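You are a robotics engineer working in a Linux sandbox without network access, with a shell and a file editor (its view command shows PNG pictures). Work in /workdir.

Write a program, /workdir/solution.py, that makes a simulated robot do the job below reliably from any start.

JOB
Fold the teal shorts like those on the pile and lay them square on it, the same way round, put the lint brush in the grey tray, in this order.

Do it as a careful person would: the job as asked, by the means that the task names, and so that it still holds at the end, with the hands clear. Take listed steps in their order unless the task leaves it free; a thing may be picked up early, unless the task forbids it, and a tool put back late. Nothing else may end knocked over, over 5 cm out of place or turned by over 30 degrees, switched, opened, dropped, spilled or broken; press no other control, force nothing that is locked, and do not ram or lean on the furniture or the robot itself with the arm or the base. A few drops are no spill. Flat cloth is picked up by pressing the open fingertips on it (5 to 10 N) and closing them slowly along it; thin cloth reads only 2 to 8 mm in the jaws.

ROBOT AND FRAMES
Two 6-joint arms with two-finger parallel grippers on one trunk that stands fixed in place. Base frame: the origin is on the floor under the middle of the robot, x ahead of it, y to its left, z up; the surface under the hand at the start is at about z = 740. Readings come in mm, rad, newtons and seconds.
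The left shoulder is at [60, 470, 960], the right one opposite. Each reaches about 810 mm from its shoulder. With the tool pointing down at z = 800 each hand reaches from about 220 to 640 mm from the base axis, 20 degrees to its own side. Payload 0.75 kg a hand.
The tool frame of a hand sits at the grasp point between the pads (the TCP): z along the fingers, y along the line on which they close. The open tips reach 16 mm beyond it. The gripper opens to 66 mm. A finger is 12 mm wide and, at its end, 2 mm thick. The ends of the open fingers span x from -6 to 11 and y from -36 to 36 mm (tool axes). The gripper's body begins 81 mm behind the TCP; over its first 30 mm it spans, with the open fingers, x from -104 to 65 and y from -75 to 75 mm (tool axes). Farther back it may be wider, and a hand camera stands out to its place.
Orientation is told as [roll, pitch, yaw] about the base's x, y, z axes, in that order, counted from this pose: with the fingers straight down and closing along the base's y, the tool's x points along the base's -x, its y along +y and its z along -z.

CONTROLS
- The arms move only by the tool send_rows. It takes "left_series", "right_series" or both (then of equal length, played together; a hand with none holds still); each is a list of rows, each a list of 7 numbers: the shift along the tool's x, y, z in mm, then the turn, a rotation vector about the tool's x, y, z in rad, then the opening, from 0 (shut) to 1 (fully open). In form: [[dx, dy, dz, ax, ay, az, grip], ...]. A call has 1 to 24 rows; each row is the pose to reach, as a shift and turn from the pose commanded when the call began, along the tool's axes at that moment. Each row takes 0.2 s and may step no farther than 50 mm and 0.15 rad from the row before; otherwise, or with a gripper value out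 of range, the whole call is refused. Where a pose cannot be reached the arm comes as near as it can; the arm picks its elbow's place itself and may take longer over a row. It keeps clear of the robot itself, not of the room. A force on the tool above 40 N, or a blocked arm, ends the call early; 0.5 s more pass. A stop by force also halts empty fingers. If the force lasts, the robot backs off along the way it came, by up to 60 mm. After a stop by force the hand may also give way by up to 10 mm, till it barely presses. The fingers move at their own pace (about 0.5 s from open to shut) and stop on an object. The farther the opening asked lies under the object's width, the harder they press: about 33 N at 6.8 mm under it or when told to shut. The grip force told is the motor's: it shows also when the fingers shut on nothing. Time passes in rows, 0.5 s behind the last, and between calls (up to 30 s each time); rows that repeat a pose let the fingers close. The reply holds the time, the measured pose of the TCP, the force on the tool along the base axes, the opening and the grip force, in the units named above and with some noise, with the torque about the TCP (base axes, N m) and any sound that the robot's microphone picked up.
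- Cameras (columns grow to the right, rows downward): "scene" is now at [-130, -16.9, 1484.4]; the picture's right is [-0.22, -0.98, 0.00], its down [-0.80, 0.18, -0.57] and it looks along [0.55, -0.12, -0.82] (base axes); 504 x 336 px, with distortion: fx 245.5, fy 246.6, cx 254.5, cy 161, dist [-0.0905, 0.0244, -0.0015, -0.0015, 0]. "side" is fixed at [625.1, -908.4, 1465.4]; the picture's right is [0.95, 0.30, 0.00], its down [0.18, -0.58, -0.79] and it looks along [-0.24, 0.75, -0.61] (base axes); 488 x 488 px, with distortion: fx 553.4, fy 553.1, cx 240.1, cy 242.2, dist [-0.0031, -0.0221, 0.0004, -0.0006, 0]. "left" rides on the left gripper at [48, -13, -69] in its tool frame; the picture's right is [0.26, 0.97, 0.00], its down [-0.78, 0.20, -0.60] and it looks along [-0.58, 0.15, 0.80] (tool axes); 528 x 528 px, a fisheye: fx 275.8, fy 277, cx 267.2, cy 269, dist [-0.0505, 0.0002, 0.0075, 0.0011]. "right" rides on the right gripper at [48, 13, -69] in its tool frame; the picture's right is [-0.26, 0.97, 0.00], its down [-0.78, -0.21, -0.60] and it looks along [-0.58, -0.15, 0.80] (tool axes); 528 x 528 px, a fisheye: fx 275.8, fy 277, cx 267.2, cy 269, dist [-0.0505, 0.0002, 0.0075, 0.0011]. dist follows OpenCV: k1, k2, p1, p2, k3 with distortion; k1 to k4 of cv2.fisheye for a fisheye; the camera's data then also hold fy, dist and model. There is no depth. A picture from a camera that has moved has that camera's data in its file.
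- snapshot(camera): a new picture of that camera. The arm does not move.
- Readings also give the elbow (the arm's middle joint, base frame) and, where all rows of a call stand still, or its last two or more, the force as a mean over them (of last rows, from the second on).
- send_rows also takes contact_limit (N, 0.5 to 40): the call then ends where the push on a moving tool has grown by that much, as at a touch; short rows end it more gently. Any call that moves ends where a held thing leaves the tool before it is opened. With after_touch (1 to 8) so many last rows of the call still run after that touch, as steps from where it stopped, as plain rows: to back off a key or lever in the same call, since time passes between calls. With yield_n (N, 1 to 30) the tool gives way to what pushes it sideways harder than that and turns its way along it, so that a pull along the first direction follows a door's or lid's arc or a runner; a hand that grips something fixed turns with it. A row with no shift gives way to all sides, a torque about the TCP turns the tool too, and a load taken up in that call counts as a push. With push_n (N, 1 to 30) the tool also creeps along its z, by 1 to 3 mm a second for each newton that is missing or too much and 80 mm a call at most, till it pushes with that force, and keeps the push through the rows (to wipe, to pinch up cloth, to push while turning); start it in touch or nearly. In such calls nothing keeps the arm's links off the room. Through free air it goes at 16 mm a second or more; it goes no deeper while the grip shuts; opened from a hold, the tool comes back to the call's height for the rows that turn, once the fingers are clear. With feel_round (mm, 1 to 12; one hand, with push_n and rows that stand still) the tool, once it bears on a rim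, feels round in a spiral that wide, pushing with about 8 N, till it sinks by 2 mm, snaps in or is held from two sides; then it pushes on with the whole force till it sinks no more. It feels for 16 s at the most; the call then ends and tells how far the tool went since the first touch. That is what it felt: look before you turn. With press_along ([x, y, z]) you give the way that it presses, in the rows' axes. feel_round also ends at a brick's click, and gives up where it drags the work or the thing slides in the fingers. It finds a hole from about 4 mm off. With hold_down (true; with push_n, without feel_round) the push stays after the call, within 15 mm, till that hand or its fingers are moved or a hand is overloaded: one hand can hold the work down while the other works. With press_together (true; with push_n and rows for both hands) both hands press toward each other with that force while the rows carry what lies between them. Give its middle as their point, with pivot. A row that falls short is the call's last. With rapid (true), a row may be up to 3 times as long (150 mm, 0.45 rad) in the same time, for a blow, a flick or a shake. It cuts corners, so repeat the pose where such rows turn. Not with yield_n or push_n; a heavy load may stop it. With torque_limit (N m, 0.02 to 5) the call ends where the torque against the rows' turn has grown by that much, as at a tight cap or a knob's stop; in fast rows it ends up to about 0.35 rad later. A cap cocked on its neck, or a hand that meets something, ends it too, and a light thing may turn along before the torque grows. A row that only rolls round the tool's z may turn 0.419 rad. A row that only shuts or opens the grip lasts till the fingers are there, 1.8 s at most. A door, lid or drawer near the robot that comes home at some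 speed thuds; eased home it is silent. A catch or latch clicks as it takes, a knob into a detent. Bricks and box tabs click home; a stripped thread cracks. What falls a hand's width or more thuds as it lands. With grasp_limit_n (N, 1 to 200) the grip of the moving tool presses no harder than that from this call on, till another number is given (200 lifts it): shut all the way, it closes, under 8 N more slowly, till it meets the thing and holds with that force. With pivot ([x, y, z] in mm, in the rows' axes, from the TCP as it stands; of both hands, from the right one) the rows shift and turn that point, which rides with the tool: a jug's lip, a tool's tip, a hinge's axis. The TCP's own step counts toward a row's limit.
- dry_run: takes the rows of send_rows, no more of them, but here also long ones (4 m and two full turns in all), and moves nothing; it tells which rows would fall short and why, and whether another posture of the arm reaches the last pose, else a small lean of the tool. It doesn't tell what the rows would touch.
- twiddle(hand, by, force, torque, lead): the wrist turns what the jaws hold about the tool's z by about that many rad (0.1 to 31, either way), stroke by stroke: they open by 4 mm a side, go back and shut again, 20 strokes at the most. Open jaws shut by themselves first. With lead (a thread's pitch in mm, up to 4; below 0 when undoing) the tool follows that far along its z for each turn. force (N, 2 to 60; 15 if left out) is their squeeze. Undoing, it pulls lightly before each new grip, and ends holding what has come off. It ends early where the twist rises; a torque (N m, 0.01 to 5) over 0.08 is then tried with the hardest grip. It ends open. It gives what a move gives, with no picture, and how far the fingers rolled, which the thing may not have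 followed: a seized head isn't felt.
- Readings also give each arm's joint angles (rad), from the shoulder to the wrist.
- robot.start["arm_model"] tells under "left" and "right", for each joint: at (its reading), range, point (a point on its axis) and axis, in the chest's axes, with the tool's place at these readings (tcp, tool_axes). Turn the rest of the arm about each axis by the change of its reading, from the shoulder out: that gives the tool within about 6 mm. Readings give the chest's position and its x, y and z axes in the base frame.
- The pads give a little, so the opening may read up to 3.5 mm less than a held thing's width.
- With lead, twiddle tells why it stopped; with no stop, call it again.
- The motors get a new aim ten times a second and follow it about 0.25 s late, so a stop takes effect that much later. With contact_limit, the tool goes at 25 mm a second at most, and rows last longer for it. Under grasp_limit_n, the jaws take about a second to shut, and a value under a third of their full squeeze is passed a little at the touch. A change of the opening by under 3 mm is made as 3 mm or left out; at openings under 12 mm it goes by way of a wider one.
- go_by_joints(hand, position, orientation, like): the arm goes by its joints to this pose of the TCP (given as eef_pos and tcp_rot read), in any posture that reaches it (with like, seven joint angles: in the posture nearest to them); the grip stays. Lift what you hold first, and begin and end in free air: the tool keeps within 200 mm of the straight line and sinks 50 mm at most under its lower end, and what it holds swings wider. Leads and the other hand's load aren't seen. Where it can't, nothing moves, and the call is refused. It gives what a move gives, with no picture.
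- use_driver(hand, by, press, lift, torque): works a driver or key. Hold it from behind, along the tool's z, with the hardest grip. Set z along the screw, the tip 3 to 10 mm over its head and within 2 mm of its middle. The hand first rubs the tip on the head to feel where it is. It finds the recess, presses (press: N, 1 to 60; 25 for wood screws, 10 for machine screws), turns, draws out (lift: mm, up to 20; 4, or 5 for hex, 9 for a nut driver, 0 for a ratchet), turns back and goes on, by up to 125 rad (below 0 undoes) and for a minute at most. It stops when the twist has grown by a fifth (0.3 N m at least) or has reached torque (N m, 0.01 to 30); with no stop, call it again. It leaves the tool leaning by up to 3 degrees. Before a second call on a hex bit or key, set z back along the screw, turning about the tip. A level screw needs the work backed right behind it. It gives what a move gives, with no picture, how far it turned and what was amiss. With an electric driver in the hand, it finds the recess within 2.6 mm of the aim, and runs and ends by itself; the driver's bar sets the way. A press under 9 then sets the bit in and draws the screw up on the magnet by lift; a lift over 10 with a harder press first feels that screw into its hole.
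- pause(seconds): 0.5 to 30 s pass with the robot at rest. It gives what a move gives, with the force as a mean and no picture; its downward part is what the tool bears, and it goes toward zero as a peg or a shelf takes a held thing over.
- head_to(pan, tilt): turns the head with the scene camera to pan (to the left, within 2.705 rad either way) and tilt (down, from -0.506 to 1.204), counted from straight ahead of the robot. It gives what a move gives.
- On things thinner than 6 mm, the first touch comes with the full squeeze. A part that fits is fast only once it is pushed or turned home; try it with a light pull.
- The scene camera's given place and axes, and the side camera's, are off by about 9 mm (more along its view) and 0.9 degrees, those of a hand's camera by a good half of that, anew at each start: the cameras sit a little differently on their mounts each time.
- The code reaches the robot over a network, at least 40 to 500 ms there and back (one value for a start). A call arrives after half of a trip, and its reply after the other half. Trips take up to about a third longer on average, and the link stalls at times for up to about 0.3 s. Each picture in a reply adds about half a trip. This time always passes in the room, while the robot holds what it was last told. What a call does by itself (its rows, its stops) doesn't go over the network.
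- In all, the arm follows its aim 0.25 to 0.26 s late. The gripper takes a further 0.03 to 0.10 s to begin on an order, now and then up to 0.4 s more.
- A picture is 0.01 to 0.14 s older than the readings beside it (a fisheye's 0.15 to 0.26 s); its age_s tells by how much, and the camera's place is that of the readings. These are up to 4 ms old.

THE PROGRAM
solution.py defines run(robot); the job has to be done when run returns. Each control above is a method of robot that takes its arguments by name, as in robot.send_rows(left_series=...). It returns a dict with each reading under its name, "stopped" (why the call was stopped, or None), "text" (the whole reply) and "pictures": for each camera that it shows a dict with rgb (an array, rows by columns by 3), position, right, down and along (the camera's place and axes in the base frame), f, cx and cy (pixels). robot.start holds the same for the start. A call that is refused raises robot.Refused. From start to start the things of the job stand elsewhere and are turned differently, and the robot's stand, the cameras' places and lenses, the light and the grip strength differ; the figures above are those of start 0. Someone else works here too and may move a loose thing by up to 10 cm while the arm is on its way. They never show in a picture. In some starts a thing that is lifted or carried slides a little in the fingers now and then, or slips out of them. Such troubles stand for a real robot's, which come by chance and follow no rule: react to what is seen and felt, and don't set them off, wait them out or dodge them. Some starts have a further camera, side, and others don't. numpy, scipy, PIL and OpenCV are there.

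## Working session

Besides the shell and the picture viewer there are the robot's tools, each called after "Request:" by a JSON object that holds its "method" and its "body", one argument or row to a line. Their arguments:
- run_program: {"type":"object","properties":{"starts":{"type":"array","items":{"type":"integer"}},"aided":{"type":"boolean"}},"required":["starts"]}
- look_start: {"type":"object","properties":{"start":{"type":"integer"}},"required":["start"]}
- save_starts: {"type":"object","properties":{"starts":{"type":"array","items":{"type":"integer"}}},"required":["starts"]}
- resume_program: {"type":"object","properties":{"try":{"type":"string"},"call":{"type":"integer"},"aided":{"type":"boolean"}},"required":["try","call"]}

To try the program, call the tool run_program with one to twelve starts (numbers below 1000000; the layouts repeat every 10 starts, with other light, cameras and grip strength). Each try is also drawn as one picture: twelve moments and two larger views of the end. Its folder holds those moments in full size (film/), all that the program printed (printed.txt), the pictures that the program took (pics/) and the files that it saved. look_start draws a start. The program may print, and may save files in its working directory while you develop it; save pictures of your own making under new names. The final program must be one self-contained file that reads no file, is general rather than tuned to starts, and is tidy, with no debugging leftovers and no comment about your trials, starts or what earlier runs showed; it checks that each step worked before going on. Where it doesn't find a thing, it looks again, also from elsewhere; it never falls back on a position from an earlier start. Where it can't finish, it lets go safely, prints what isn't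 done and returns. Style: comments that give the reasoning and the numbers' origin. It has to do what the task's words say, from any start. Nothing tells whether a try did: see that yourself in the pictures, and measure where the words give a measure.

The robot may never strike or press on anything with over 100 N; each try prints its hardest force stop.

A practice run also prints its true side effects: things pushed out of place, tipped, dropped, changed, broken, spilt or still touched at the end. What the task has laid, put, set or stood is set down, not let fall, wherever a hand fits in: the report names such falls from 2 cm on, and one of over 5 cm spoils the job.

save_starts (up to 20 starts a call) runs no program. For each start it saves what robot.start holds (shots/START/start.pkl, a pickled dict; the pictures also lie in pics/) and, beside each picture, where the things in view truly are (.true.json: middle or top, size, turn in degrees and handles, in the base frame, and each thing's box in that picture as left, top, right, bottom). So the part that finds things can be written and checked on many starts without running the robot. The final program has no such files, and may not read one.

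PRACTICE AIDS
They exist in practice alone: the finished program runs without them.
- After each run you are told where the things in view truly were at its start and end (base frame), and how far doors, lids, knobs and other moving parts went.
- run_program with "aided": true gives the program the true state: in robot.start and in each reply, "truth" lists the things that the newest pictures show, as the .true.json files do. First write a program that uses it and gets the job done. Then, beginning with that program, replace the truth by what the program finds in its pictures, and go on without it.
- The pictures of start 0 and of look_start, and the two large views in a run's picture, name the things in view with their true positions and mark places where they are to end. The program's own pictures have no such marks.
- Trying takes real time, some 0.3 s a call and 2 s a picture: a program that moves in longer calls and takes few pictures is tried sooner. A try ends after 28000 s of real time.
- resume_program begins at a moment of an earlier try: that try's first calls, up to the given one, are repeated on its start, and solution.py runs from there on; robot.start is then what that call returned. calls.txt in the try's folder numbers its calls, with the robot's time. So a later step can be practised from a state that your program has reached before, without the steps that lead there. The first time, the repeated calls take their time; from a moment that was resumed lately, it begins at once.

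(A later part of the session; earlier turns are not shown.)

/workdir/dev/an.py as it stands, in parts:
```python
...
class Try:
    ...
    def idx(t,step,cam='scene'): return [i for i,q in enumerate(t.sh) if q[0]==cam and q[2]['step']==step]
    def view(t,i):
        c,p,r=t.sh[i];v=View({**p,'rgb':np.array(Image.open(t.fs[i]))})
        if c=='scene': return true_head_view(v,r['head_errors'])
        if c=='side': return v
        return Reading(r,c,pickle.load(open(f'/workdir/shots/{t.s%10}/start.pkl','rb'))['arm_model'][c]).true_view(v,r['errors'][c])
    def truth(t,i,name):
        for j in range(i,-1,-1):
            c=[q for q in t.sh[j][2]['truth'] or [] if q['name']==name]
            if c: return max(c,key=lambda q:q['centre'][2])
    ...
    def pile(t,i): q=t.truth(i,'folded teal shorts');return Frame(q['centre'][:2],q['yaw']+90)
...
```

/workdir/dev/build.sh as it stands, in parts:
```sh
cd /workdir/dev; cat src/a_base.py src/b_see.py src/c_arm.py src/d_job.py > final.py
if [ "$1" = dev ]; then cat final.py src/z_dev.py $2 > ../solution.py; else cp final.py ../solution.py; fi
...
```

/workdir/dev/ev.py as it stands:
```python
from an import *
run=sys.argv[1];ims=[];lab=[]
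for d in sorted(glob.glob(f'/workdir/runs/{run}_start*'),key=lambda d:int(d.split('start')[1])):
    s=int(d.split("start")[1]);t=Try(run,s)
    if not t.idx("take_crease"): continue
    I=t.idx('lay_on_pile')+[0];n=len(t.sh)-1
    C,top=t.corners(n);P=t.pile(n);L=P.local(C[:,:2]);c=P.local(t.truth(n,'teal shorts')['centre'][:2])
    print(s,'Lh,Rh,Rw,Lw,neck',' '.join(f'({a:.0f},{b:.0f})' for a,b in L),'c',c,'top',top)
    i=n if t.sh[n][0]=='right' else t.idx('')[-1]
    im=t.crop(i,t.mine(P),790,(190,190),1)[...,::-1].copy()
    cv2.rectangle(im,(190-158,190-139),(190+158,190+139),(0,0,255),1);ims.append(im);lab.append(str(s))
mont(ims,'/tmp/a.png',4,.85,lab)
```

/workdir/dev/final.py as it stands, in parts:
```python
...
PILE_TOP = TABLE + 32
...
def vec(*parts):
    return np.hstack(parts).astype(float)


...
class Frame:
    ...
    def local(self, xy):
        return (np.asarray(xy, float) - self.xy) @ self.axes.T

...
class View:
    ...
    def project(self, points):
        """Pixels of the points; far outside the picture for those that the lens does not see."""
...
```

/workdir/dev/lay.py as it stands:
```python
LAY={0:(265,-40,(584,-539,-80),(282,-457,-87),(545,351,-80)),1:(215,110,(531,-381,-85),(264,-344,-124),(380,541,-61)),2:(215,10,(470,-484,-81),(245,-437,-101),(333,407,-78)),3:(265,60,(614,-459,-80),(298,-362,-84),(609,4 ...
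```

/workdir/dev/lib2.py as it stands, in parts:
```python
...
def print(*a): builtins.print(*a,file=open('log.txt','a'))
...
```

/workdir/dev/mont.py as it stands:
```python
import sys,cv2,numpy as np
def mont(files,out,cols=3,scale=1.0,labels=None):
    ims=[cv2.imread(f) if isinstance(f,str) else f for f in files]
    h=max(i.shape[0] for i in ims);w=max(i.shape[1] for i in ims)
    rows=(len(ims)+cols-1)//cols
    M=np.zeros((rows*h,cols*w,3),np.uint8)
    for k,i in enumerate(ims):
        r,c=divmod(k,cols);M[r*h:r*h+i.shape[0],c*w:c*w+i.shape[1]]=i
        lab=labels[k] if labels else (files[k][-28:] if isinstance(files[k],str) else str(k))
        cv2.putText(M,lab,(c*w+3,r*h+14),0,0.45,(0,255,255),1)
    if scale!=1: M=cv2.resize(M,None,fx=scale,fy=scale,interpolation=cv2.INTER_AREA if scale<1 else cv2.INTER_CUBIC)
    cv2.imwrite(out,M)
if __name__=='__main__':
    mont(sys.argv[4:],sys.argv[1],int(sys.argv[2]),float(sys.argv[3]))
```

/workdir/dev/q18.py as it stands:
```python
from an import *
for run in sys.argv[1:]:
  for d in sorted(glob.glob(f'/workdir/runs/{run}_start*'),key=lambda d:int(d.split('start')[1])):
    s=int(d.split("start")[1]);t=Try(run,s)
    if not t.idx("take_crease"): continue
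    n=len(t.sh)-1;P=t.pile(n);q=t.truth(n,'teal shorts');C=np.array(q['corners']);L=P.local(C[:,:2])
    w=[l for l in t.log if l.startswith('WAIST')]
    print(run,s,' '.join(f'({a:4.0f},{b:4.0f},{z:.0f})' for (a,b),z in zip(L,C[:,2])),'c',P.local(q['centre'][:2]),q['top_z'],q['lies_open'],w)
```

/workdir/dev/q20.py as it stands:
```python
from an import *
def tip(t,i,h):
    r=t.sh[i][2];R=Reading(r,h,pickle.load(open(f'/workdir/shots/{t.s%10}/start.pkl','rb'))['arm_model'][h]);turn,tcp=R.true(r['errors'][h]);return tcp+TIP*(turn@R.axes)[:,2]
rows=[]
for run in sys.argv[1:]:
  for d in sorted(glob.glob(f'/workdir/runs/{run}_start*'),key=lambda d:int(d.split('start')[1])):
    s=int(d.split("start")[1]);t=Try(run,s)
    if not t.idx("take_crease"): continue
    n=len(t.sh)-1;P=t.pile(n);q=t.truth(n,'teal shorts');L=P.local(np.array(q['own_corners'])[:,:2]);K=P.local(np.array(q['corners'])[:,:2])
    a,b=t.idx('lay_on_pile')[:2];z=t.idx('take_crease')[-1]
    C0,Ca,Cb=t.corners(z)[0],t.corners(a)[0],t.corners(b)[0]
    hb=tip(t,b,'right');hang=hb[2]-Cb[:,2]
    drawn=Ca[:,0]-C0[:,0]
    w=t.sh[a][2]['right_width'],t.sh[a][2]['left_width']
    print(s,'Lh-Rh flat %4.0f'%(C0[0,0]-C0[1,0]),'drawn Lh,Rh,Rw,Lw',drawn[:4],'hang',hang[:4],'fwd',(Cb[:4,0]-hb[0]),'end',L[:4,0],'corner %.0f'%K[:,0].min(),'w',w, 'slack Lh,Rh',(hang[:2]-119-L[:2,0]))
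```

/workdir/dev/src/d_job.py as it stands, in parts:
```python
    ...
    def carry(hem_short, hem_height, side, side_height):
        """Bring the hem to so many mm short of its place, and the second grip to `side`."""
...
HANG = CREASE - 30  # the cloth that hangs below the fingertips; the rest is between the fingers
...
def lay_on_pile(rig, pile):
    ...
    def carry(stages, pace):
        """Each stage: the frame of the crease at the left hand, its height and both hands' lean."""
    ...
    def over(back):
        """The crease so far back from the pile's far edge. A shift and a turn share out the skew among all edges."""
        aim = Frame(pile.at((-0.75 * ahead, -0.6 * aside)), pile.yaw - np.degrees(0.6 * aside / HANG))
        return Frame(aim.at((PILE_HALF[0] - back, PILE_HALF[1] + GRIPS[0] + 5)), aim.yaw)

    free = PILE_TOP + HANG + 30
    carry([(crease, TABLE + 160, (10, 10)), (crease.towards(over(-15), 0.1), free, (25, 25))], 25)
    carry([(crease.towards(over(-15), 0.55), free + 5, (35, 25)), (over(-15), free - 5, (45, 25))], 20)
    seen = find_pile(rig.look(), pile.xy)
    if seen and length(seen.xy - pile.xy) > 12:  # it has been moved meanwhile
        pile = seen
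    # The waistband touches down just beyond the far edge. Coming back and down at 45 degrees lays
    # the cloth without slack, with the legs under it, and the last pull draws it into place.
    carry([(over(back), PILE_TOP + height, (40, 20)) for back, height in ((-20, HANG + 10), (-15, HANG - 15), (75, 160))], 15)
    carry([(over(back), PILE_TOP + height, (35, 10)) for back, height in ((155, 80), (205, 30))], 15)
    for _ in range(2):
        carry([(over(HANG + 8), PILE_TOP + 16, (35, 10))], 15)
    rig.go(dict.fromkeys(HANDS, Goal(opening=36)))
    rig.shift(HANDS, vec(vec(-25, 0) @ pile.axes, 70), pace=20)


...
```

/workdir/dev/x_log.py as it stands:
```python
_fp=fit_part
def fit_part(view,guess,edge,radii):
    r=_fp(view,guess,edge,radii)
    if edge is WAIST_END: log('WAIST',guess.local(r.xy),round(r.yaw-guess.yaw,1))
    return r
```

Request:
{"method": "resume_program", "body": {
  "try": "033_start322",
  "call": 131,
  "aided": true
}}

```text
start 322: the program ran to its end; ended at 274 s after 24 calls; force stops 0; side effects: spare pile was pushed out of place; picture: runs/036_start322/film.png
truly, at the start (base frame, mm): teal shorts middle [453.0, 10.0, 743.0], its own corners (two of the hem, then the upper outer ends) [[215.0, 327.0, 746.0], [215.0, -307.0, 746.0], [694.0, -189.0, 747.0], [694.0, 204.0, 751.0]], the middle of its top edge [695.0, 10.0, 742.0], 100% lying open; lint brush middle [245.0, -437.0, 751.0], turned -101.0 degrees; spare tray top [333.0, 407.0, 744.0], turned -78.0 degrees; grey tray middle [333.0, 407.0, 754.0], turned -78.0 degrees
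truly, at the end (base frame, mm): teal shorts middle [396.0, -183.0, 781.0], its own corners (two of the hem, then the upper outer ends) [[457.0, -345.0, 773.0], [486.0, -346.0, 778.0], [569.0, -200.0, 775.0], [556.0, -216.0, 793.0]], the middle of its top edge [529.0, -25.0, 795.0], 33% lying open; lint brush middle [245.0, -437.0, 751.0], turned -101.0 degrees; spare tray top [333.0, 407.0, 744.0], turned -78.0 degrees; grey tray middle [333.0, 407.0, 754.0], turned -78.0 degrees
```

```bash
cd /workdir/dev; cat > q21.py <<'E'
from an import *
run,s=sys.argv[1],int(sys.argv[2]);t=Try(run,s);n=len(t.sh)-1
P=t.pile(t.idx('take_crease')[-1]);ims=[];lab=[]
for i,q in enumerate(t.sh):
    if q[0]=='side' or i==n:
        v=t.view(i);im=np.array(Image.open(t.fs[i]))[...,2::-1];u=v.project(vec(P.xy,830)).astype(int)
        ims.append(cv2.getRectSubPix(np.ascontiguousarray(im),(320,260),(float(u[0]),float(u[1]))) if i<n else cv2.resize(im,(320,320))[30:290]);lab.append(str(i))
    if q[0]=='scene':
        r=t.truth(i,'teal shorts');C=np.array(r['own_corners']+[r['neck'],r['centre']]);K=np.array(r['corners'])
        print(i,' '.join(f'({a:.0f},{b:.0f},{z:.0f})' for (a,b),z in zip(P.local(C[:,:2]),C[:,2])),'K',np.sort(P.local(K[:,:2])[:,0])[:2],r['top_z'])
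print([(q['centre'],q['yaw']) for q in t.sh[n][2]['truth'] if q['name'].startswith('folded')],P.xy,P.yaw)
mont(ims,'/tmp/a.png',4,1.2,lab)
E
python q21.py 036 322
```

```text
0 (-146,209,754) (-153,205,742) (282,253,743) (269,245,758) (311,434,763) (73,343,747) K [-152. -119.] 786.0
1 (-146,209,754) (-153,205,742) (282,253,743) (269,245,758) (311,434,764) (73,343,747) K [-152. -119.] 786.0
2 (-30,176,886) (-3,159,875) (27,290,776) (68,267,798) (126,437,808) (45,324,945) K [-29.  -3.] 1073.0
3 (90,-139,908) (140,-158,897) (152,-20,794) (183,-29,819) (220,140,828) (148,21,960) K [ 93. 140.] 1090.0
4 (87,-136,909) (143,-158,897) (155,-19,794) (186,-28,820) (223,140,829) (149,22,960) K [ 90. 143.] 1090.0
5 (-2,-145,778) (65,-161,763) (180,-19,741) (191,-36,749) (168,158,747) (75,16,835) K [ 2. 58.] 954.0
6 (2,-147,773) (65,-160,769) (179,-22,741) (178,-37,765) (174,156,768) (18,17,786) K [-92. -70.] 848.0
7 (7,-150,773) (35,-155,778) (139,-25,775) (123,-39,795) (127,153,798) (-28,20,782) K [-137. -129.] 818.0
8 (6,-150,773) (34,-155,778) (138,-25,775) (122,-39,795) (126,153,799) (-29,20,782) K [-138. -131.] 817.0
9 (5,-151,773) (33,-156,778) (138,-25,775) (122,-39,793) (126,154,795) (-30,19,781) K [-155. -138.] 806.0
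[([428.0, -197.0, 764.0], -81.0), ([422.0, -194.0, 748.0], -83.0)] [ 429. -197.] 9.0
```

View /tmp/a.png

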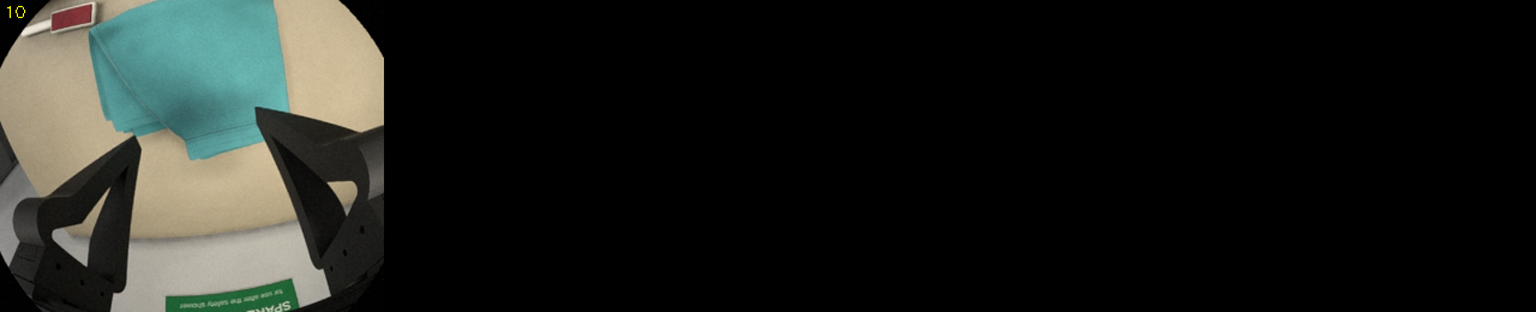

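```bash
cd /workdir/dev; python - <<'E'
s=open('src/d_job.py').read()
old=s[s.index("    # The waistband touches down just beyond"):s.index("    for _ in range(2):\n        carry([(over(HANG + 8)")]
new='''    # The waistband is lowered just beyond the far edge. Coming back and down at 45 degrees lays the
    # cloth out 40 mm too far forward, with the legs under it. They hang splayed and land with up to
    # 60 mm of slack, which would swell the crease: the last pull draws them taut and all into place.
    carry([(over(back), PILE_TOP + height, (40, 20)) for back, height in ((-15, HANG + 10), (-15, HANG - 15), (75, 160))], 15)
    carry([(over(back), PILE_TOP + height, (35, 10)) for back, height in ((155, 80), (205, 30))], 15)
'''
s=s.replace(old,new);open('src/d_job.py','w').write(s)
E
sh build.sh dev x_log.py
```

```text
1199 final.py
```

Request:
{"method": "run_program", "body": {
  "starts": [340,341,342,343,344,345,346,347,348,349,352,358],
  "aided": true
}}

```text
start 340: the program ran to its end; ended at 280 s after 201 calls; force stops 0; side effects: none; picture: runs/037_start340/film.png
truly, at the start (base frame, mm): teal shorts middle [503.0, -40.0, 743.0], its own corners (two of the hem, then the upper outer ends) [[265.0, 277.0, 746.0], [265.0, -357.0, 746.0], [744.0, -239.0, 747.0], [744.0, 154.0, 751.0]], the middle of its top edge [745.0, -40.0, 742.0], 100% lying open; lint brush middle [282.0, -457.0, 751.0], turned -87.0 degrees; spare tray top [545.0, 351.0, 744.0], turned -80.0 degrees; grey tray middle [545.0, 351.0, 754.0], turned -80.0 degrees; folded teal shorts middle [584.0, -539.0, 764.0], turned -80.0 degrees; folded teal shorts middle [577.0, -535.0, 748.0], turned -83.0 degrees
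truly, at the end (base frame, mm): teal shorts middle [548.0, -515.0, 782.0], its own corners (two of the hem, then the upper outer ends) [[625.0, -644.0, 777.0], [666.0, -664.0, 779.0], [707.0, -537.0, 774.0], [705.0, -550.0, 788.0]], the middle of its top edge [671.0, -357.0, 788.0], 31% lying open; lint brush middle [552.0, 354.0, 755.0], turned -173.0 degrees; spare tray top [544.0, 357.0, 744.0], turned -83.0 degrees; folded teal shorts middle [572.0, -537.0, 764.0], turned -79.0 degrees; folded teal shorts middle [566.0, -534.0, 748.0], turned -82.0 degrees; grey tray middle [544.0, 357.0, 754.0], turned -83.0 degrees

start 341: the program ran to its end; ended at 371 s after 255 calls; force stops 0; side effects: none; picture: runs/037_start341/film.png
truly, at the start (base frame, mm): teal shorts middle [453.0, 110.0, 743.0], its own corners (two of the hem, then the upper outer ends) [[215.0, 427.0, 746.0], [215.0, -207.0, 746.0], [694.0, -89.0, 747.0], [694.0, 304.0, 751.0]], the middle of its top edge [695.0, 110.0, 742.0], 100% lying open; lint brush middle [264.0, -344.0, 751.0], turned -124.0 degrees; spare tray top [380.0, 541.0, 744.0], turned -61.0 degrees; grey tray middle [380.0, 541.0, 754.0], turned -61.0 degrees
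truly, at the end (base frame, mm): teal shorts middle [503.0, -357.0, 781.0], its own corners (two of the hem, then the upper outer ends) [[571.0, -528.0, 763.0], [600.0, -520.0, 775.0], [667.0, -396.0, 776.0], [662.0, -391.0, 790.0]], the middle of its top edge [641.0, -204.0, 789.0], 32% lying open; lint brush middle [381.0, 535.0, 755.0], turned -151.0 degrees; spare tray top [377.0, 537.0, 744.0], turned -61.0 degrees; grey tray middle [377.0, 537.0, 754.0], turned -61.0 degrees; folded teal shorts middle [528.0, -371.0, 764.0], turned -83.0 degrees; folded teal shorts middle [521.0, -367.0, 748.0], turned -85.0 degrees

start 342: the program ran to its end; ended at 309 s after 209 calls; force stops 0; side effects: none; picture: runs/037_start342/film.png
truly, at the start (base frame, mm): teal shorts middle [453.0, 10.0, 743.0], its own corners (two of the hem, then the upper outer ends) [[215.0, 327.0, 746.0], [215.0, -307.0, 746.0], [694.0, -189.0, 747.0], [694.0, 204.0, 751.0]], the middle of its top edge [695.0, 10.0, 742.0], 100% lying open; lint brush middle [245.0, -437.0, 751.0], turned -101.0 degrees; spare tray top [333.0, 407.0, 744.0], turned -78.0 degrees; grey tray middle [333.0, 407.0, 754.0], turned -78.0 degrees
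truly, at the end (base frame, mm): teal shorts middle [443.0, -480.0, 780.0], its own corners (two of the hem, then the upper outer ends) [[515.0, -643.0, 770.0], [546.0, -642.0, 770.0], [611.0, -507.0, 777.0], [603.0, -497.0, 790.0]], the middle of its top edge [570.0, -314.0, 783.0], 33% lying open; lint brush middle [344.0, 409.0, 755.0], turned -168.0 degrees; spare tray top [333.0, 406.0, 744.0], turned -78.0 degrees; grey tray middle [333.0, 406.0, 754.0], turned -78.0 degrees; folded teal shorts middle [475.0, -488.0, 764.0], turned -79.0 degrees; folded teal shorts middle [468.0, -483.0, 748.0], turned -81.0 degrees; valve block middle [10.0, 790.0, 747.0], turned 0.0 degrees

start 343: the program ran to its end; ended at 287 s after 194 calls; force stops 0; side effects: none; picture: runs/037_start343/film.png
truly, at the start (base frame, mm): teal shorts middle [503.0, 60.0, 743.0], its own corners (two of the hem, then the upper outer ends) [[265.0, 377.0, 746.0], [265.0, -257.0, 746.0], [744.0, -139.0, 747.0], [744.0, 254.0, 751.0]], the middle of its top edge [745.0, 60.0, 742.0], 100% lying open; lint brush middle [298.0, -362.0, 751.0], turned -84.0 degrees; spare tray top [609.0, 457.0, 744.0], turned -57.0 degrees; grey tray middle [609.0, 457.0, 754.0], turned -57.0 degrees
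truly, at the end (base frame, mm): teal shorts middle [579.0, -444.0, 782.0], its own corners (two of the hem, then the upper outer ends) [[660.0, -598.0, 774.0], [694.0, -593.0, 773.0], [748.0, -447.0, 775.0], [741.0, -465.0, 788.0]], the middle of its top edge [698.0, -273.0, 788.0], 32% lying open; lint brush middle [613.0, 453.0, 755.0], turned -147.0 degrees; spare tray top [606.0, 457.0, 744.0], turned -57.0 degrees; flow valve middle [110.0, 840.0, 761.0], turned 0.0 degrees; folded teal shorts middle [603.0, -457.0, 764.0], turned -76.0 degrees; folded teal shorts middle [597.0, -453.0, 748.0], turned -79.0 degrees; flow valve middle [60.0, 840.0, 761.0], turned 0.0 degrees; valve block middle [60.0, 840.0, 747.0], turned 0.0 degrees; grey tray middle [606.0, 457.0, 754.0], turned -57.0 degrees

start 344: the program ran to its end; ended at 274 s after 194 calls; force stops 0; side effects: none; picture: runs/037_start344/film.png
truly, at the start (base frame, mm): teal shorts middle [453.0, 110.0, 743.0], its own corners (two of the hem, then the upper outer ends) [[215.0, 427.0, 746.0], [215.0, -207.0, 746.0], [695.0, -88.0, 747.0], [694.0, 305.0, 751.0]], the middle of its top edge [695.0, 110.0, 742.0], 100% lying open; lint brush middle [282.0, -419.0, 751.0], turned -90.0 degrees; spare tray top [467.0, 529.0, 744.0], turned -90.0 degrees; grey tray middle [467.0, 529.0, 754.0], turned -90.0 degrees
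truly, at the end (base frame, mm): teal shorts middle [528.0, -394.0, 781.0], its own corners (two of the hem, then the upper outer ends) [[612.0, -551.0, 774.0], [647.0, -534.0, 770.0], [693.0, -421.0, 776.0], [688.0, -411.0, 789.0]], the middle of its top edge [648.0, -230.0, 787.0], 32% lying open; lint brush middle [473.0, 526.0, 755.0], turned -179.0 degrees; spare tray top [467.0, 529.0, 744.0], turned -90.0 degrees; grey tray middle [467.0, 529.0, 754.0], turned -90.0 degrees; folded teal shorts middle [552.0, -413.0, 764.0], turned -78.0 degrees; folded teal shorts middle [545.0, -410.0, 748.0], turned -80.0 degrees

start 345: the program ran to its end; ended at 362 s after 230 calls; force stops 0; side effects: none; picture: runs/037_start345/film.png
truly, at the start (base frame, mm): teal shorts middle [503.0, 60.0, 743.0], its own corners (two of the hem, then the upper outer ends) [[265.0, 377.0, 746.0], [265.0, -257.0, 746.0], [744.0, -139.0, 747.0], [744.0, 254.0, 751.0]], the middle of its top edge [745.0, 60.0, 742.0], 100% lying open; lint brush middle [354.0, -441.0, 751.0], turned -128.0 degrees; spare tray top [560.0, 508.0, 744.0], turned -60.0 degrees; grey tray middle [560.0, 508.0, 754.0], turned -60.0 degrees
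truly, at the end (base frame, mm): teal shorts middle [603.0, -430.0, 781.0], its own corners (two of the hem, then the upper outer ends) [[690.0, -603.0, 776.0], [717.0, -576.0, 777.0], [773.0, -436.0, 774.0], [766.0, -453.0, 785.0]], the middle of its top edge [725.0, -263.0, 793.0], 33% lying open; lint brush middle [565.0, 506.0, 755.0], turned -149.0 degrees; spare tray top [560.0, 508.0, 744.0], turned -60.0 degrees; grey tray middle [560.0, 508.0, 754.0], turned -60.0 degrees; valve block middle [60.0, 840.0, 747.0], turned 0.0 degrees

start 346: the program ran to its end; ended at 319 s after 223 calls; force stops 0; side effects: none; picture: runs/037_start346/film.png
truly, at the start (base frame, mm): teal shorts middle [453.0, 60.0, 743.0], its own corners (two of the hem, then the upper outer ends) [[215.0, 377.0, 746.0], [215.0, -257.0, 746.0], [695.0, -138.0, 747.0], [694.0, 255.0, 751.0]], the middle of its top edge [695.0, 60.0, 742.0], 100% lying open; lint brush middle [250.0, -435.0, 751.0], turned -86.0 degrees; spare tray top [540.0, 490.0, 744.0], turned -68.0 degrees; grey tray middle [540.0, 490.0, 754.0], turned -68.0 degrees; folded teal shorts middle [500.0, -438.0, 764.0], turned -95.0 degrees
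truly, at the end (base frame, mm): teal shorts middle [465.0, -412.0, 781.0], its own corners (two of the hem, then the upper outer ends) [[522.0, -591.0, 774.0], [553.0, -582.0, 774.0], [626.0, -450.0, 775.0], [617.0, -461.0, 787.0]], the middle of its top edge [607.0, -267.0, 790.0], 32% lying open; lint brush middle [553.0, 484.0, 755.0], turned -157.0 degrees; spare tray top [540.0, 490.0, 744.0], turned -68.0 degrees; folded teal shorts middle [486.0, -438.0, 764.0], turned -88.0 degrees; folded teal shorts middle [480.0, -434.0, 748.0], turned -91.0 degrees; grey tray middle [540.0, 490.0, 754.0], turned -68.0 degrees; flow valve middle [60.0, 840.0, 761.0], turned 0.0 degrees

start 347: the program ran to its end; ended at 339 s after 220 calls; force stops 0; side effects: none; picture: runs/037_start347/film.png
truly, at the start (base frame, mm): teal shorts middle [503.0, 110.0, 743.0], its own corners (two of the hem, then the upper outer ends) [[265.0, 427.0, 746.0], [265.0, -207.0, 746.0], [744.0, -89.0, 747.0], [744.0, 304.0, 751.0]], the middle of its top edge [745.0, 110.0, 742.0], 100% lying open; lint brush middle [387.0, -326.0, 751.0], turned -112.0 degrees; spare tray top [441.0, 556.0, 744.0], turned -104.0 degrees; grey tray middle [441.0, 556.0, 754.0], turned -104.0 degrees
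truly, at the end (base frame, mm): teal shorts middle [592.0, -388.0, 781.0], its own corners (two of the hem, then the upper outer ends) [[657.0, -555.0, 761.0], [705.0, -544.0, 770.0], [761.0, -408.0, 775.0], [752.0, -413.0, 790.0]], the middle of its top edge [719.0, -225.0, 789.0], 33% lying open; lint brush middle [448.0, 556.0, 755.0], turned 165.0 degrees; spare tray top [441.0, 556.0, 744.0], turned -104.0 degrees; grey tray middle [441.0, 556.0, 754.0], turned -104.0 degrees

start 348: the program ran to its end; ended at 367 s after 217 calls; force stops 0; side effects: none; picture: runs/037_start348/film.png
truly, at the start (base frame, mm): teal shorts middle [453.0, 110.0, 743.0], its own corners (two of the hem, then the upper outer ends) [[215.0, 427.0, 746.0], [215.0, -207.0, 746.0], [694.0, -89.0, 747.0], [694.0, 304.0, 751.0]], the middle of its top edge [695.0, 110.0, 742.0], 100% lying open; lint brush middle [285.0, -400.0, 751.0], turned -69.0 degrees; spare tray top [408.0, 530.0, 744.0], turned -116.0 degrees; grey tray middle [408.0, 530.0, 754.0], turned -116.0 degrees; folded teal shorts middle [576.0, -376.0, 764.0], turned -99.0 degrees; folded teal shorts middle [571.0, -370.0, 748.0], turned -101.0 degrees
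truly, at the end (base frame, mm): teal shorts middle [546.0, -333.0, 781.0], its own corners (two of the hem, then the upper outer ends) [[592.0, -511.0, 773.0], [618.0, -508.0, 779.0], [692.0, -403.0, 776.0], [693.0, -400.0, 789.0]], the middle of its top edge [709.0, -212.0, 788.0], 32% lying open; lint brush middle [419.0, 523.0, 755.0], turned 154.0 degrees; spare tray top [408.0, 530.0, 744.0], turned -116.0 degrees; grey tray middle [408.0, 530.0, 754.0], turned -116.0 degrees; folded teal shorts middle [566.0, -361.0, 764.0], turned -94.0 degrees

start 349: the program ran to its end; ended at 390 s after 290 calls; force stops 7, the hardest at 48 N; side effects: none; picture: runs/037_start349/film.png
truly, at the start (base frame, mm): teal shorts middle [453.0, 10.0, 743.0], its own corners (two of the hem, then the upper outer ends) [[215.0, 327.0, 746.0], [215.0, -307.0, 746.0], [694.0, -189.0, 747.0], [694.0, 204.0, 751.0]], the middle of its top edge [695.0, 10.0, 742.0], 100% lying open; lint brush middle [284.0, -496.0, 751.0], turned -77.0 degrees; spare tray top [377.0, 450.0, 744.0], turned -90.0 degrees; folded teal shorts middle [572.0, -498.0, 764.0], turned -78.0 degrees; folded teal shorts middle [565.0, -494.0, 748.0], turned -80.0 degrees; grey tray middle [377.0, 450.0, 754.0], turned -90.0 degrees
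truly, at the end (base frame, mm): teal shorts middle [533.0, -484.0, 781.0], its own corners (two of the hem, then the upper outer ends) [[617.0, -640.0, 773.0], [647.0, -631.0, 773.0], [701.0, -507.0, 775.0], [690.0, -493.0, 798.0]], the middle of its top edge [648.0, -316.0, 781.0], 32% lying open; lint brush middle [337.0, -6.0, 751.0], turned 178.0 degrees; spare tray top [377.0, 450.0, 744.0], turned -90.0 degrees; grey tray middle [377.0, 450.0, 754.0], turned -90.0 degrees; folded teal shorts middle [557.0, -498.0, 764.0], turned -75.0 degrees; folded teal shorts middle [551.0, -495.0, 748.0], turned -77.0 degrees; flow valve middle [60.0, 790.0, 761.0], turned 0.0 degrees; flow valve middle [10.0, 790.0, 761.0], turned 0.0 degrees; valve block middle [10.0, 790.0, 747.0], turned 0.0 degrees
Not done: the brush is not in the tray (the brush does not come to lie in the tray).

start 352: the program ran to its end; ended at 326 s after 214 calls; force stops 0; side effects: none; picture: runs/037_start352/film.png
truly, at the start (base frame, mm): teal shorts middle [453.0, 10.0, 743.0], its own corners (two of the hem, then the upper outer ends) [[215.0, 327.0, 746.0], [215.0, -307.0, 746.0], [694.0, -189.0, 747.0], [694.0, 204.0, 751.0]], the middle of its top edge [695.0, 10.0, 742.0], 100% lying open; lint brush middle [245.0, -437.0, 751.0], turned -101.0 degrees; spare tray top [333.0, 407.0, 744.0], turned -78.0 degrees; grey tray middle [333.0, 407.0, 754.0], turned -78.0 degrees
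truly, at the end (base frame, mm): teal shorts middle [440.0, -476.0, 781.0], its own corners (two of the hem, then the upper outer ends) [[524.0, -632.0, 773.0], [557.0, -628.0, 780.0], [608.0, -494.0, 776.0], [594.0, -507.0, 788.0]], the middle of its top edge [563.0, -316.0, 791.0], 32% lying open; lint brush middle [343.0, 405.0, 755.0], turned -168.0 degrees; spare tray top [333.0, 407.0, 744.0], turned -78.0 degrees; grey tray middle [333.0, 407.0, 754.0], turned -78.0 degrees; folded teal shorts middle [465.0, -490.0, 764.0], turned -78.0 degrees; folded teal shorts middle [458.0, -485.0, 748.0], turned -81.0 degrees; flow valve middle [60.0, 790.0, 761.0], turned 0.0 degrees; flow valve middle [10.0, 790.0, 761.0], turned 0.0 degrees; valve block middle [10.0, 790.0, 747.0], turned 0.0 degrees

start 358: the program ran to its end; ended at 349 s after 223 calls; force stops 0; side effects: none; picture: runs/037_start358/film.png
truly, at the start (base frame, mm): teal shorts middle [453.0, 110.0, 743.0], its own corners (two of the hem, then the upper outer ends) [[215.0, 427.0, 746.0], [215.0, -207.0, 746.0], [694.0, -89.0, 747.0], [694.0, 304.0, 751.0]], the middle of its top edge [695.0, 110.0, 742.0], 100% lying open; lint brush middle [285.0, -400.0, 751.0], turned -69.0 degrees; spare tray top [408.0, 530.0, 744.0], turned -116.0 degrees; grey tray middle [408.0, 530.0, 754.0], turned -116.0 degrees
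truly, at the end (base frame, mm): teal shorts middle [546.0, -358.0, 781.0], its own corners (two of the hem, then the upper outer ends) [[601.0, -533.0, 774.0], [629.0, -521.0, 769.0], [696.0, -423.0, 775.0], [694.0, -419.0, 789.0]], the middle of its top edge [702.0, -230.0, 790.0], 32% lying open; lint brush middle [417.0, 525.0, 755.0], turned 154.0 degrees; spare tray top [408.0, 530.0, 744.0], turned -116.0 degrees; grey tray middle [408.0, 530.0, 754.0], turned -116.0 degrees; folded teal shorts middle [568.0, -375.0, 764.0], turned -93.0 degrees; folded teal shorts middle [560.0, -368.0, 748.0], turned -95.0 degrees
```

```bash
cd /workdir/dev; python q18.py 037; python q20.py 037; python ev.py 037; grep -n "put_brush_in_tray" -A110 ../runs/037_start349/log.txt | grep -v "^\S* *\[ *-\?[0-9.]* " | cut -c1-230 | sed -n 1,110p
```

```text
037 340 (-131,-120,776) (  68,-143,779) ( 131, 161,779) (-130, 159,785) c [-19.  26.] 809.0 0.31 ['WAIST [-11.9  -1.9] -0.4']
037 341 (-140,-132,778) (  53,-157,775) ( 133, 152,789) (-133, 155,787) c [-23.  17.] 799.0 0.32 ['WAIST [ 0.3 -4.4] -0.4']
037 342 (-154,-130,780) (  40,-165,770) ( 126, 153,783) (-137, 149,784) c [-30.  14.] 804.0 0.33 ['WAIST [0.3 0.6] -0.5']
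037 343 (-142,-128,780) (  55,-154,773) ( 137, 160,779) (-127, 156,789) c [-20.  18.] 803.0 0.32 ['WAIST [ 1.3 10.3] -0.2']
037 344 (-134,-131,785) (  68,-138,770) ( 132, 159,787) (-135, 159,792) c [-20.  24.] 806.0 0.32 ['WAIST [1.8 2.3] -0.4']
037 345 (-139,-135,784) (  51,-150,777) ( 140, 155,784) (-127, 159,788) c [-21.  20.] 800.0 0.33 ['WAIST [1.6 5.3] -0.2']
037 346 (-134,-126,771) (  62,-146,774) ( 127, 170,780) (-133, 158,792) c [-20.  27.] 803.0 0.32 ['WAIST [ 3.2 10.3] 0.1']
037 347 (-147,-131,785) (  66,-158,770) ( 135, 154,789) (-130, 151,790) c [-19.  15.] 803.0 0.33 ['WAIST [ 4.5 10.5] 0.1']
037 348 (  62,-143,779) ( 132, 159,788) (-136, 161,790) (-145,-113,796) c [-22.  27.] 797.0 0.32 ['WAIST [3.4 0.9] -0.5']
037 349 (-143,-124,786) (  53,-152,773) ( 135, 152,781) (-139, 148,783) c [-20.  20.] 808.0 0.32 ['WAIST [ 1.3 -6.1] -0.3']
037 352 (-138,-128,780) (  61,-154,780) ( 133, 153,781) (-132, 156,790) c [-22.  19.] 804.0 0.32 ['WAIST [-1.4 -5.3] -0.8']
037 358 (  69,-143,769) ( 126, 152,790) (-144, 148,790) (-143,-129,801) c [-23.  16.] 801.0 0.32 ['WAIST [0.2 1.9] -0.6']
340 Lh-Rh flat   17 drawn Lh,Rh,Rw,Lw [ 19.  20. -27. -31.] hang [165. 188. 245. 227.] fwd [-44.  16.   3.  30.] end [ 32.  68. 133. 128.] corner -131 w (6.3, 8.4) slack Lh,Rh [14.  1.]
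341 Lh-Rh flat   18 drawn Lh,Rh,Rw,Lw [ 25.  28. -20. -22.] hang [160. 173. 248. 236.] fwd [-14.  26.  24.  41.] end [ 24.  53. 135. 131.] corner -140 w (8.0, 7.4) slack Lh,Rh [18.  1.]
342 Lh-Rh flat   18 drawn Lh,Rh,Rw,Lw [ 19.  18. -23. -26.] hang [159. 179. 255. 240.] fwd [-32.  12.   4.  18.] end [ 10.  40. 130. 124.] corner -154 w (7.4, 7.4) slack Lh,Rh [31. 20.]
343 Lh-Rh flat   21 drawn Lh,Rh,Rw,Lw [ 25.  21. -21. -23.] hang [151. 179. 258. 240.] fwd [ 1. 19. 14. 34.] end [ 21.  55. 143. 132.] corner -142 w (7.5, 6.3) slack Lh,Rh [11.  5.]
344 Lh-Rh flat   13 drawn Lh,Rh,Rw,Lw [ 21.  12. -22. -22.] hang [162. 194. 254. 244.] fwd [-42. -18.  14.  30.] end [ 30.  68. 136. 133.] corner -135 w (6.5, 7.3) slack Lh,Rh [13.  7.]
345 Lh-Rh flat   17 drawn Lh,Rh,Rw,Lw [ 18.  19. -21. -27.] hang [150. 178. 260. 237.] fwd [-24.   0. -20.   5.] end [ 18.  51. 141. 130.] corner -139 w (6.7, 5.2) slack Lh,Rh [13.  8.]
346 Lh-Rh flat   24 drawn Lh,Rh,Rw,Lw [ 11.  14. -17. -22.] hang [177. 202. 258. 242.] fwd [-27.   3.  13.  32.] end [ 31.  62. 139. 130.] corner -134 w (7.6, 6.9) slack Lh,Rh [27. 21.]
347 Lh-Rh flat   20 drawn Lh,Rh,Rw,Lw [ 20.  15. -19. -24.] hang [158. 195. 257. 238.] fwd [-41.  -8. -13.  10.] end [ 16.  66. 144. 135.] corner -147 w (7.2, 7.2) slack Lh,Rh [23. 10.]
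348 Lh-Rh flat   24 drawn Lh,Rh,Rw,Lw [  9.  11. -19. -20.] hang [170. 195. 249. 245.] fwd [-50. -20.  24.  39.] end [ 36.  62. 129. 129.] corner -145 w (12.8, 7.0) slack Lh,Rh [14. 14.]
349 Lh-Rh flat   17 drawn Lh,Rh,Rw,Lw [ 26.  28. -20. -24.] hang [160. 182. 257. 235.] fwd [-21.   6.   8.  39.] end [ 21.  53. 137. 130.] corner -143 w (7.3, 7.7) slack Lh,Rh [20. 11.]
352 Lh-Rh flat   15 drawn Lh,Rh,Rw,Lw [ 18.  16. -17. -28.] hang [161. 185. 256. 229.] fwd [-31.   3. -13.  17.] end [ 28.  61. 139. 123.] corner -138 w (7.5, 7.8) slack Lh,Rh [14.  5.]
358 Lh-Rh flat   11 drawn Lh,Rh,Rw,Lw [ 15.  11. -20. -20.] hang [178. 200. 252. 244.] fwd [-22. -12.  20.  43.] end [ 41.  69. 130. 128.] corner -144 w (7.3, 7.3) slack Lh,Rh [18. 12.]
340 Lh,Rh,Rw,Lw,neck (32,-115) (68,-143) (133,-26) (128,-38) (132,158) c [-19.  26.] top 809.0
341 Lh,Rh,Rw,Lw,neck (24,-161) (53,-157) (135,-42) (131,-36) (133,152) c [-23.  17.] top 799.0
342 Lh,Rh,Rw,Lw,neck (10,-160) (40,-165) (130,-45) (124,-33) (126,153) c [-30.  14.] top 804.0
343 Lh,Rh,Rw,Lw,neck (21,-151) (55,-154) (143,-25) (132,-41) (137,156) c [-20.  18.] top 803.0
344 Lh,Rh,Rw,Lw,neck (30,-147) (68,-138) (136,-37) (133,-26) (132,159) c [-20.  24.] top 806.0
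345 Lh,Rh,Rw,Lw,neck (18,-169) (51,-150) (141,-30) (130,-44) (140,150) c [-21.  20.] top 800.0
346 Lh,Rh,Rw,Lw,neck (31,-154) (62,-146) (139,-17) (130,-28) (127,167) c [-20.  27.] top 803.0
347 Lh,Rh,Rw,Lw,neck (16,-160) (66,-158) (144,-34) (135,-37) (135,154) c [-19.  15.] top 803.0
348 Lh,Rh,Rw,Lw,neck (36,-148) (62,-143) (129,-33) (129,-30) (132,159) c [-22.  27.] top 797.0
349 Lh,Rh,Rw,Lw,neck (21,-153) (53,-152) (137,-46) (130,-30) (135,152) c [-20.  20.] top 808.0
352 Lh,Rh,Rw,Lw,neck (28,-151) (61,-154) (139,-34) (123,-43) (132,150) c [-22.  19.] top 804.0
358 Lh,Rh,Rw,Lw,neck (41,-156) (69,-143) (130,-41) (128,-37) (126,152) c [-23.  16.] top 801.0
211:> put_brush_in_tray  F(386,445,0.3)
212-< find_brush F(284,-500,-75.9)
213-< find_tray F(385,445,0.3)
214-> carry_brush  right F(284,-500,-75.9) F(340,0,180.0) 740.0
215-> take_brush  right F(284,-500,-75.9) F(340,0,180.0) 740.0
216-      [210.8] r 14  [ 290.8 -524.   882.1] e [ 1.9 -4.7  7.1] F [-0.9 -0.3  2.7] w 49.3 0.0 
217-      [211.8] r 2  [ 290.6 -520.5  826. ] e [ 1.6 -1.2  1. ] F [ 0.5 -0.2  2.3] w 49.3 0.0 
218-< find_brush F(282,-499,-77.3)
219-      [214.0] r 2  [ 286.7 -517.6  774.2] e [ 0.5  1.  -0.8] F [ 1.2 -0.3  3.1] w 49.3 0.1 
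220-< brush_lies_at False
221-      [216.6] r 3  [ 281.8 -517.1  868.6] e [-4.4  1.6 -6.4] F [ 0.3  1.  -6.2] w 49.3 0.0 
222-      [217.4] r 1  [ 291.2 -519.7  832.4] e [ 5.1 -1.1  7.4] F [1.2 0.9 2.7] w 49.3 0.1 
223-< find_brush F(238,-574,-74.0)
224-      [219.9] r 3  [ 240.1 -590.1  873.7] e [-3.   3.2 -1.3] F [-3.6  2.2 -0.9] w 49.3 0.0 
225-      [220.9] r 2  [ 246.  -595.7  829.6] e [ 2.9 -2.4  4.6] F [ 1.4 -0.6  2.7] w 49.3 0.1 
226-< find_brush F(233,-569,-78.1)
227-      [223.3] r 2  [ 237.2 -589.4  775.5] e [ 0.5 -0.6  0.5] F [ 0.7 -0.1  3.1] w 49.3 0.1 
228-< brush_lies_at True
229-      [225.9] r 4  [ 237.7 -589.7  748.1] e [ 0.9 -0.9  3.1] F [-0.2  2.2 15.9] w 48.6 0.0 
230-      [226.9] r 2  [ 238.1 -589.9  747.7] e [ 1.4 -1.1  2.7] F [-0.1  1.9 25.1] w 47.9 0.1 
231-      [228.1] r 2  [ 237.9 -589.6  747.9] e [ 1.2 -0.8  2.9] F [-1.8  2.  10.3] w 48.3 0.0 stopped in row 2 (right hand): the force on the tool passed its limit at 48 N (the reading
232-! take_brush Stopped('stopped in row 2 (right hand): the force on the tool passed its limit at 48 N (the readings are from after the stop); the commanded pose is now the measured one')
233-! carry_brush Stopped('stopped in row 2 (right hand): the force on the tool passed its limit at 48 N (the readings are from after the stop); the commanded pose is now the measured one')
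234-> let_go 
235-      [228.9] l 1  [ 283.8  591.5 1004.9] e [0. 0. 0.] F [-0.5 -0.8  0.2] w 65.5 0.1 
236-      [228.9] r 1  [ 237.9 -589.6  747.9] e [ 0. -0.  0.] F [-1.5  1.6  8.6] w 48.6 0.0 
237-      [233.4] l 16  [ 291.3  588.4 1009.2] e [ 1.3  0.9 -0.8] F [5.5 3.1 2.8] w 65.5 0.1 
238-      [233.4] r 16  [ 288.4 -585.1 1001.9] e [-1.6  2.4 -8.1] F [ 0.  -1.2 -3.6] w 66.1 0.0 
239-< let_go None
240-      [234.4] r 2  [ 288.6 -587.  1009.5] e [-1.4  0.5 -0.5] F [ 1.  -0.9 -3.2] w 66.1 0.1 
241-   #51 SH [[617,-640,773],[647,-631,773],[701,-507,775],[690,-493,798]] n[648,-316,781] top808 B(237,-566,751,-77,t0) T(377,450,0) P(557,-498,15) P(551,-495,13)
242-< find_brush F(236,-571,-78.4)
243-< find_tray F(385,446,0.4)
244-> carry_brush  right F(236,-571,-78.4) F(340,0,180.0) 740.0
245-> take_brush  right F(236,-571,-78.4) F(340,0,180.0) 740.0
246-      [238.7] r 13  [ 246.  -594.7  884. ] e [ 6.4 -3.8  9. ] F [ 0.9 -0.1  3.5] w 51.4 0.1 
247-      [239.7] r 2  [ 241.2 -591.4  826.2] e [ 1.6 -0.6  1.2] F [0.9 0.  3.3] w 51.4 0.0 
248-< find_brush F(233,-569,-77.7)
249-      [242.2] r 2  [ 236.1 -590.6  774.6] e [-1.  -1.9 -0.4] F [ 1.1 -0.1  4. ] w 51.4 0.0 
250-< brush_lies_at True
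251-      [244.6] r 3  [ 237.4 -589.3  748.2] e [ 0.3 -0.6  3.2] F [-2.5  0.7 20. ] w 50.8 0.1 
252-      [245.6] r 2  [ 237.9 -589.3  747.8] e [ 0.8 -0.7  2.8] F [-4.   0.9 30.2] w 50.0 0.1 
253-      [246.9] r 2  [ 237.5 -589.3  748.3] e [ 0.4 -0.6  3.3] F [-0.3  0.   9. ] w 50.8 0.1 stopped in row 2 (right hand): the force on the tool passed its limit at 40 N (the reading
254-! take_brush Stopped('stopped in row 2 (right hand): the force on the tool passed its limit at 40 N (the readings are from after the stop); the commanded pose is now the measured one')
255-! carry_brush Stopped('stopped in row 2 (right hand): the force on the tool passed its limit at 40 N (the readings are from after the stop); the commanded pose is now the measured one')
256-> let_go 
257-      [247.7] l 1  [ 290.6  588.1 1008.7] e [0. 0. 0.] F [-0.8  1.1 -0.6] w 65.5 0.1 
258-      [247.7] r 1  [ 237.4 -589.3  748.3] e [-0.1 -0.  -0. ] F [-0.2  1.1  8.6] w 50.8 0.2 
259-      [251.5] l 16  [ 291.2  587.  1008.8] e [ 1.2 -0.5 -1.2] F [ 2.5  0.5 -0.9] w 65.5 0.2 
260-      [251.5] r 16  [ 287.8 -584.8 1002.5] e [-2.2  2.7 -7.5] F [ 0.7 -1.3 -4.2] w 63.7 0.0 
261-< let_go None
262-      [252.5] r 2  [ 290.5 -587.6 1010.3] e [ 0.5 -0.1  0.3] F [ 1.5 -1.1 -4.9] w 63.7 0.2 
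263-< find_brush F(235,-571,-78.3)
264-< find_tray F(385,446,0.6)
265-> carry_brush  right F(235,-571,-78.3) F(340,0,180.0) 740.0
266-> take_brush  right F(235,-571,-78.3) F(340,0,180.0) 740.0
267-      [256.8] r 13  [ 243.7 -593.   883.4] e [ 4.1 -2.7  8.4] F [ 0.8 -0.6  3.4] w 51.4 0.1 
268-      [257.8] r 2  [ 240.5 -589.6  825. ] e [ 1.   0.8 -0. ] F [0.7 0.5 2.2] w 51.4 0.0 
269-< find_brush F(233,-569,-78.1)
270-      [260.1] r 2  [ 236.3 -590.5  776.1] e [-0.5 -1.8  1.1] F [ 0.7 -0.4  2.9] w 51.4 0.0 
271-< brush_lies_at True
272-      [263.0] r 4  [ 237.2 -589.5  748.3] e [ 0.5 -0.8  3.3] F [-1.5  0.3 19.3] w 50.8 0.1 
273-      [264.0] r 2  [ 237.7 -589.7  747.8] e [ 1.  -1.   2.8] F [-5.4  3.2 33.4] w 49.7 0.1 
274-      [265.1] r 2  [ 237.3 -589.4  748.4] e [ 0.6 -0.7  3.4] F [-0.8  0.3  9.6] w 50.4 0.1 stopped in row 2 (right hand): the force on the tool passed its limit at 40 N (the reading
275-! take_brush Stopped('stopped in row 2 (right hand): the force on the tool passed its limit at 40 N (the readings are from after the stop); the commanded pose is now the measured one')
276-! carry_brush Stopped('stopped in row 2 (right hand): the force on the tool passed its limit at 40 N (the readings are from after the stop); the commanded pose is now the measured one')
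277-> let_go 
278-      [265.9] l 1  [ 290.8  586.9 1009.2] e [0. 0. 0.] F [ 1.  -0.1  0.4] w 65.5 0.1 
279-      [265.9] r 1  [ 237.2 -589.3  748.4] e [-0.1  0.1  0. ] F [-0.1  1.1  9.7] w 50.8 0.1 
280-      [269.8] l 16  [ 290.7  587.1 1009.3] e [ 0.7 -0.4 -0.7] F [ 1.   0.3 -1.4] w 65.5 0.0 
281-      [269.8] r 16  [ 287.9 -584.7 1002.7] e [-2.1  2.8 -7.3] F [ 1.6 -1.2 -1.6] w 64.4 0.1 
282-< let_go None
283-      [270.8] r 2  [ 289.8 -587.1 1009.8] e [-0.2  0.4 -0.2] F [ 0.9 -0.3 -4.7] w 64.4 0.1 
284-< find_brush F(236,-571,-78.3)
285-< find_tray F(385,446,0.6)
286-> carry_brush  right F(236,-571,-78.3) F(340,0,180.0) 740.0
287-> take_brush  right F(236,-571,-78.3) F(340,0,180.0) 740.0
288-      [275.0] r 13  [ 244.8 -593.8  883. ] e [ 5.2 -3.   8. ] F [ 1.2 -0.4  3.2] w 51.1 0.1 
289-      [276.0] r 2  [ 239.9 -590.8  826.1] e [ 0.3 -0.   1.1] F [ 0.6 -0.4  3.1] w 51.1 0.1 
290-< find_brush F(233,-569,-77.7)
291-      [278.4] r 2  [ 237.1 -590.5  774.8] e [ 0.1 -1.8 -0.2] F [ 0.1 -0.3  4.2] w 51.1 0.0 
292-< brush_lies_at True
293-      [280.8] r 3  [ 237.  -589.7  748.1] e [-0.  -1.   3.1] F [-3.1  1.5 18.3] w 50.4 0.0 
294-      [281.8] r 2  [ 237.5 -589.9  747.7] e [ 0.5 -1.2  2.7] F [-5.4  2.2 30.5] w 49.3 0.2 
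295-      [283.0] r 2  [ 237.1 -589.7  748.2] e [ 0.2 -1.   3.2] F [-1.1  1.   9.1] w 50.0 0.0 stopped in row 2 (right hand): the force on the tool passed its limit at 41 N (the reading
296-! take_brush Stopped('stopped in row 2 (right hand): the force on the tool passed its limit at 41 N (the readings are from after the stop); the commanded pose is now the measured one')
297-! carry_brush Stopped('stopped in row 2 (right hand): the force on the tool passed its limit at 41 N (the readings are from after the stop); the commanded pose is now the measured one')
298-> let_go 
299-      [283.9] l 1  [ 290.5  587.3 1010.1] e [0. 0. 0.] F [ 1.5  0.5 -1.1] w 65.5 0.0 
300-      [283.9] r 1  [ 237.1 -589.7  748.2] e [-0.1  0.   0. ] F [-0.9  0.9  8.7] w 50.0 0.0 
301-      [287.7] l 16  [ 290.6  587.4 1010.1] e [ 0.6 -0.1  0.1] F [ 0.   0.1 -0.6] w 65.5 0.0 
302-      [287.7] r 16  [ 288.1 -584.4 1002.6] e [-1.9  3.1 -7.4] F [ 0.9 -1.2 -4. ] w 64.0 0.0 
303-< let_go None
304-      [288.7] r 2  [ 289.1 -586.3 1010.2] e [-0.9  1.2  0.2] F [ 0.5 -0.4 -1.9] w 64.0 0.1 
305-< find_brush F(235,-571,-78.5)
306-< find_tray F(385,446,0.7)
307-> carry_brush  right F(235,-571,-78.5) F(340,0,180.0) 740.0
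308-> take_brush  right F(235,-571,-78.5) F(340,0,180.0) 740.0
309-      [293.4] r 13  [ 245.  -595.9  882.1] e [ 5.8 -5.1  7.1] F [ 0.7 -0.9  3.8] w 49.0 0.1 
310-      [294.4] r 2  [ 240.6 -590.5  825.7] e [1.3 0.3 0.7] F [ 1.5 -0.1  3.4] w 49.0 0.1 
311-< find_brush F(233,-569,-77.9)
312-      [296.7] r 2  [ 236.1 -590.3  776. ] e [-0.7 -1.4  1. ] F [1.4 0.  3.3] w 49.0 0.0 
313-< brush_lies_at True
314-      [300.0] r 4  [ 237.2 -590.2  747.9] e [ 0.3 -1.3  2.9] F [-2.7  2.  22.3] w 49.3 0.2 
315-      [301.0] r 2  [ 237.4 -590.3  747.6] e [ 0.5 -1.4  2.6] F [-3.7  1.8 34.6] w 48.6 0.2 
316-      [302.2] r 2  [ 236.8 -590.1  748.2] e [-0.  -1.2  3.2] F [-1.1  1.3  8.8] w 50.0 0.0 stopped in row 2 (right hand): the force on the tool passed its limit at 41 N (the reading
317-! take_brush Stopped('stopped in row 2 (right hand): the force on the tool passed its limit at 41 N (the readings are from after the stop); the commanded pose is now the measured one')
318-! carry_brush Stopped('stopped in row 2 (right hand): the force on the tool passed its limit at 41 N (the readings are from after the stop); the commanded pose is now the measured one')
319-> let_go 
320-      [303.0] l 1  [ 290.5  587.5 1010.2] e [0. 0. 0.] F [ 0.5  0.5 -0.3] w 65.5 0.1 
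```

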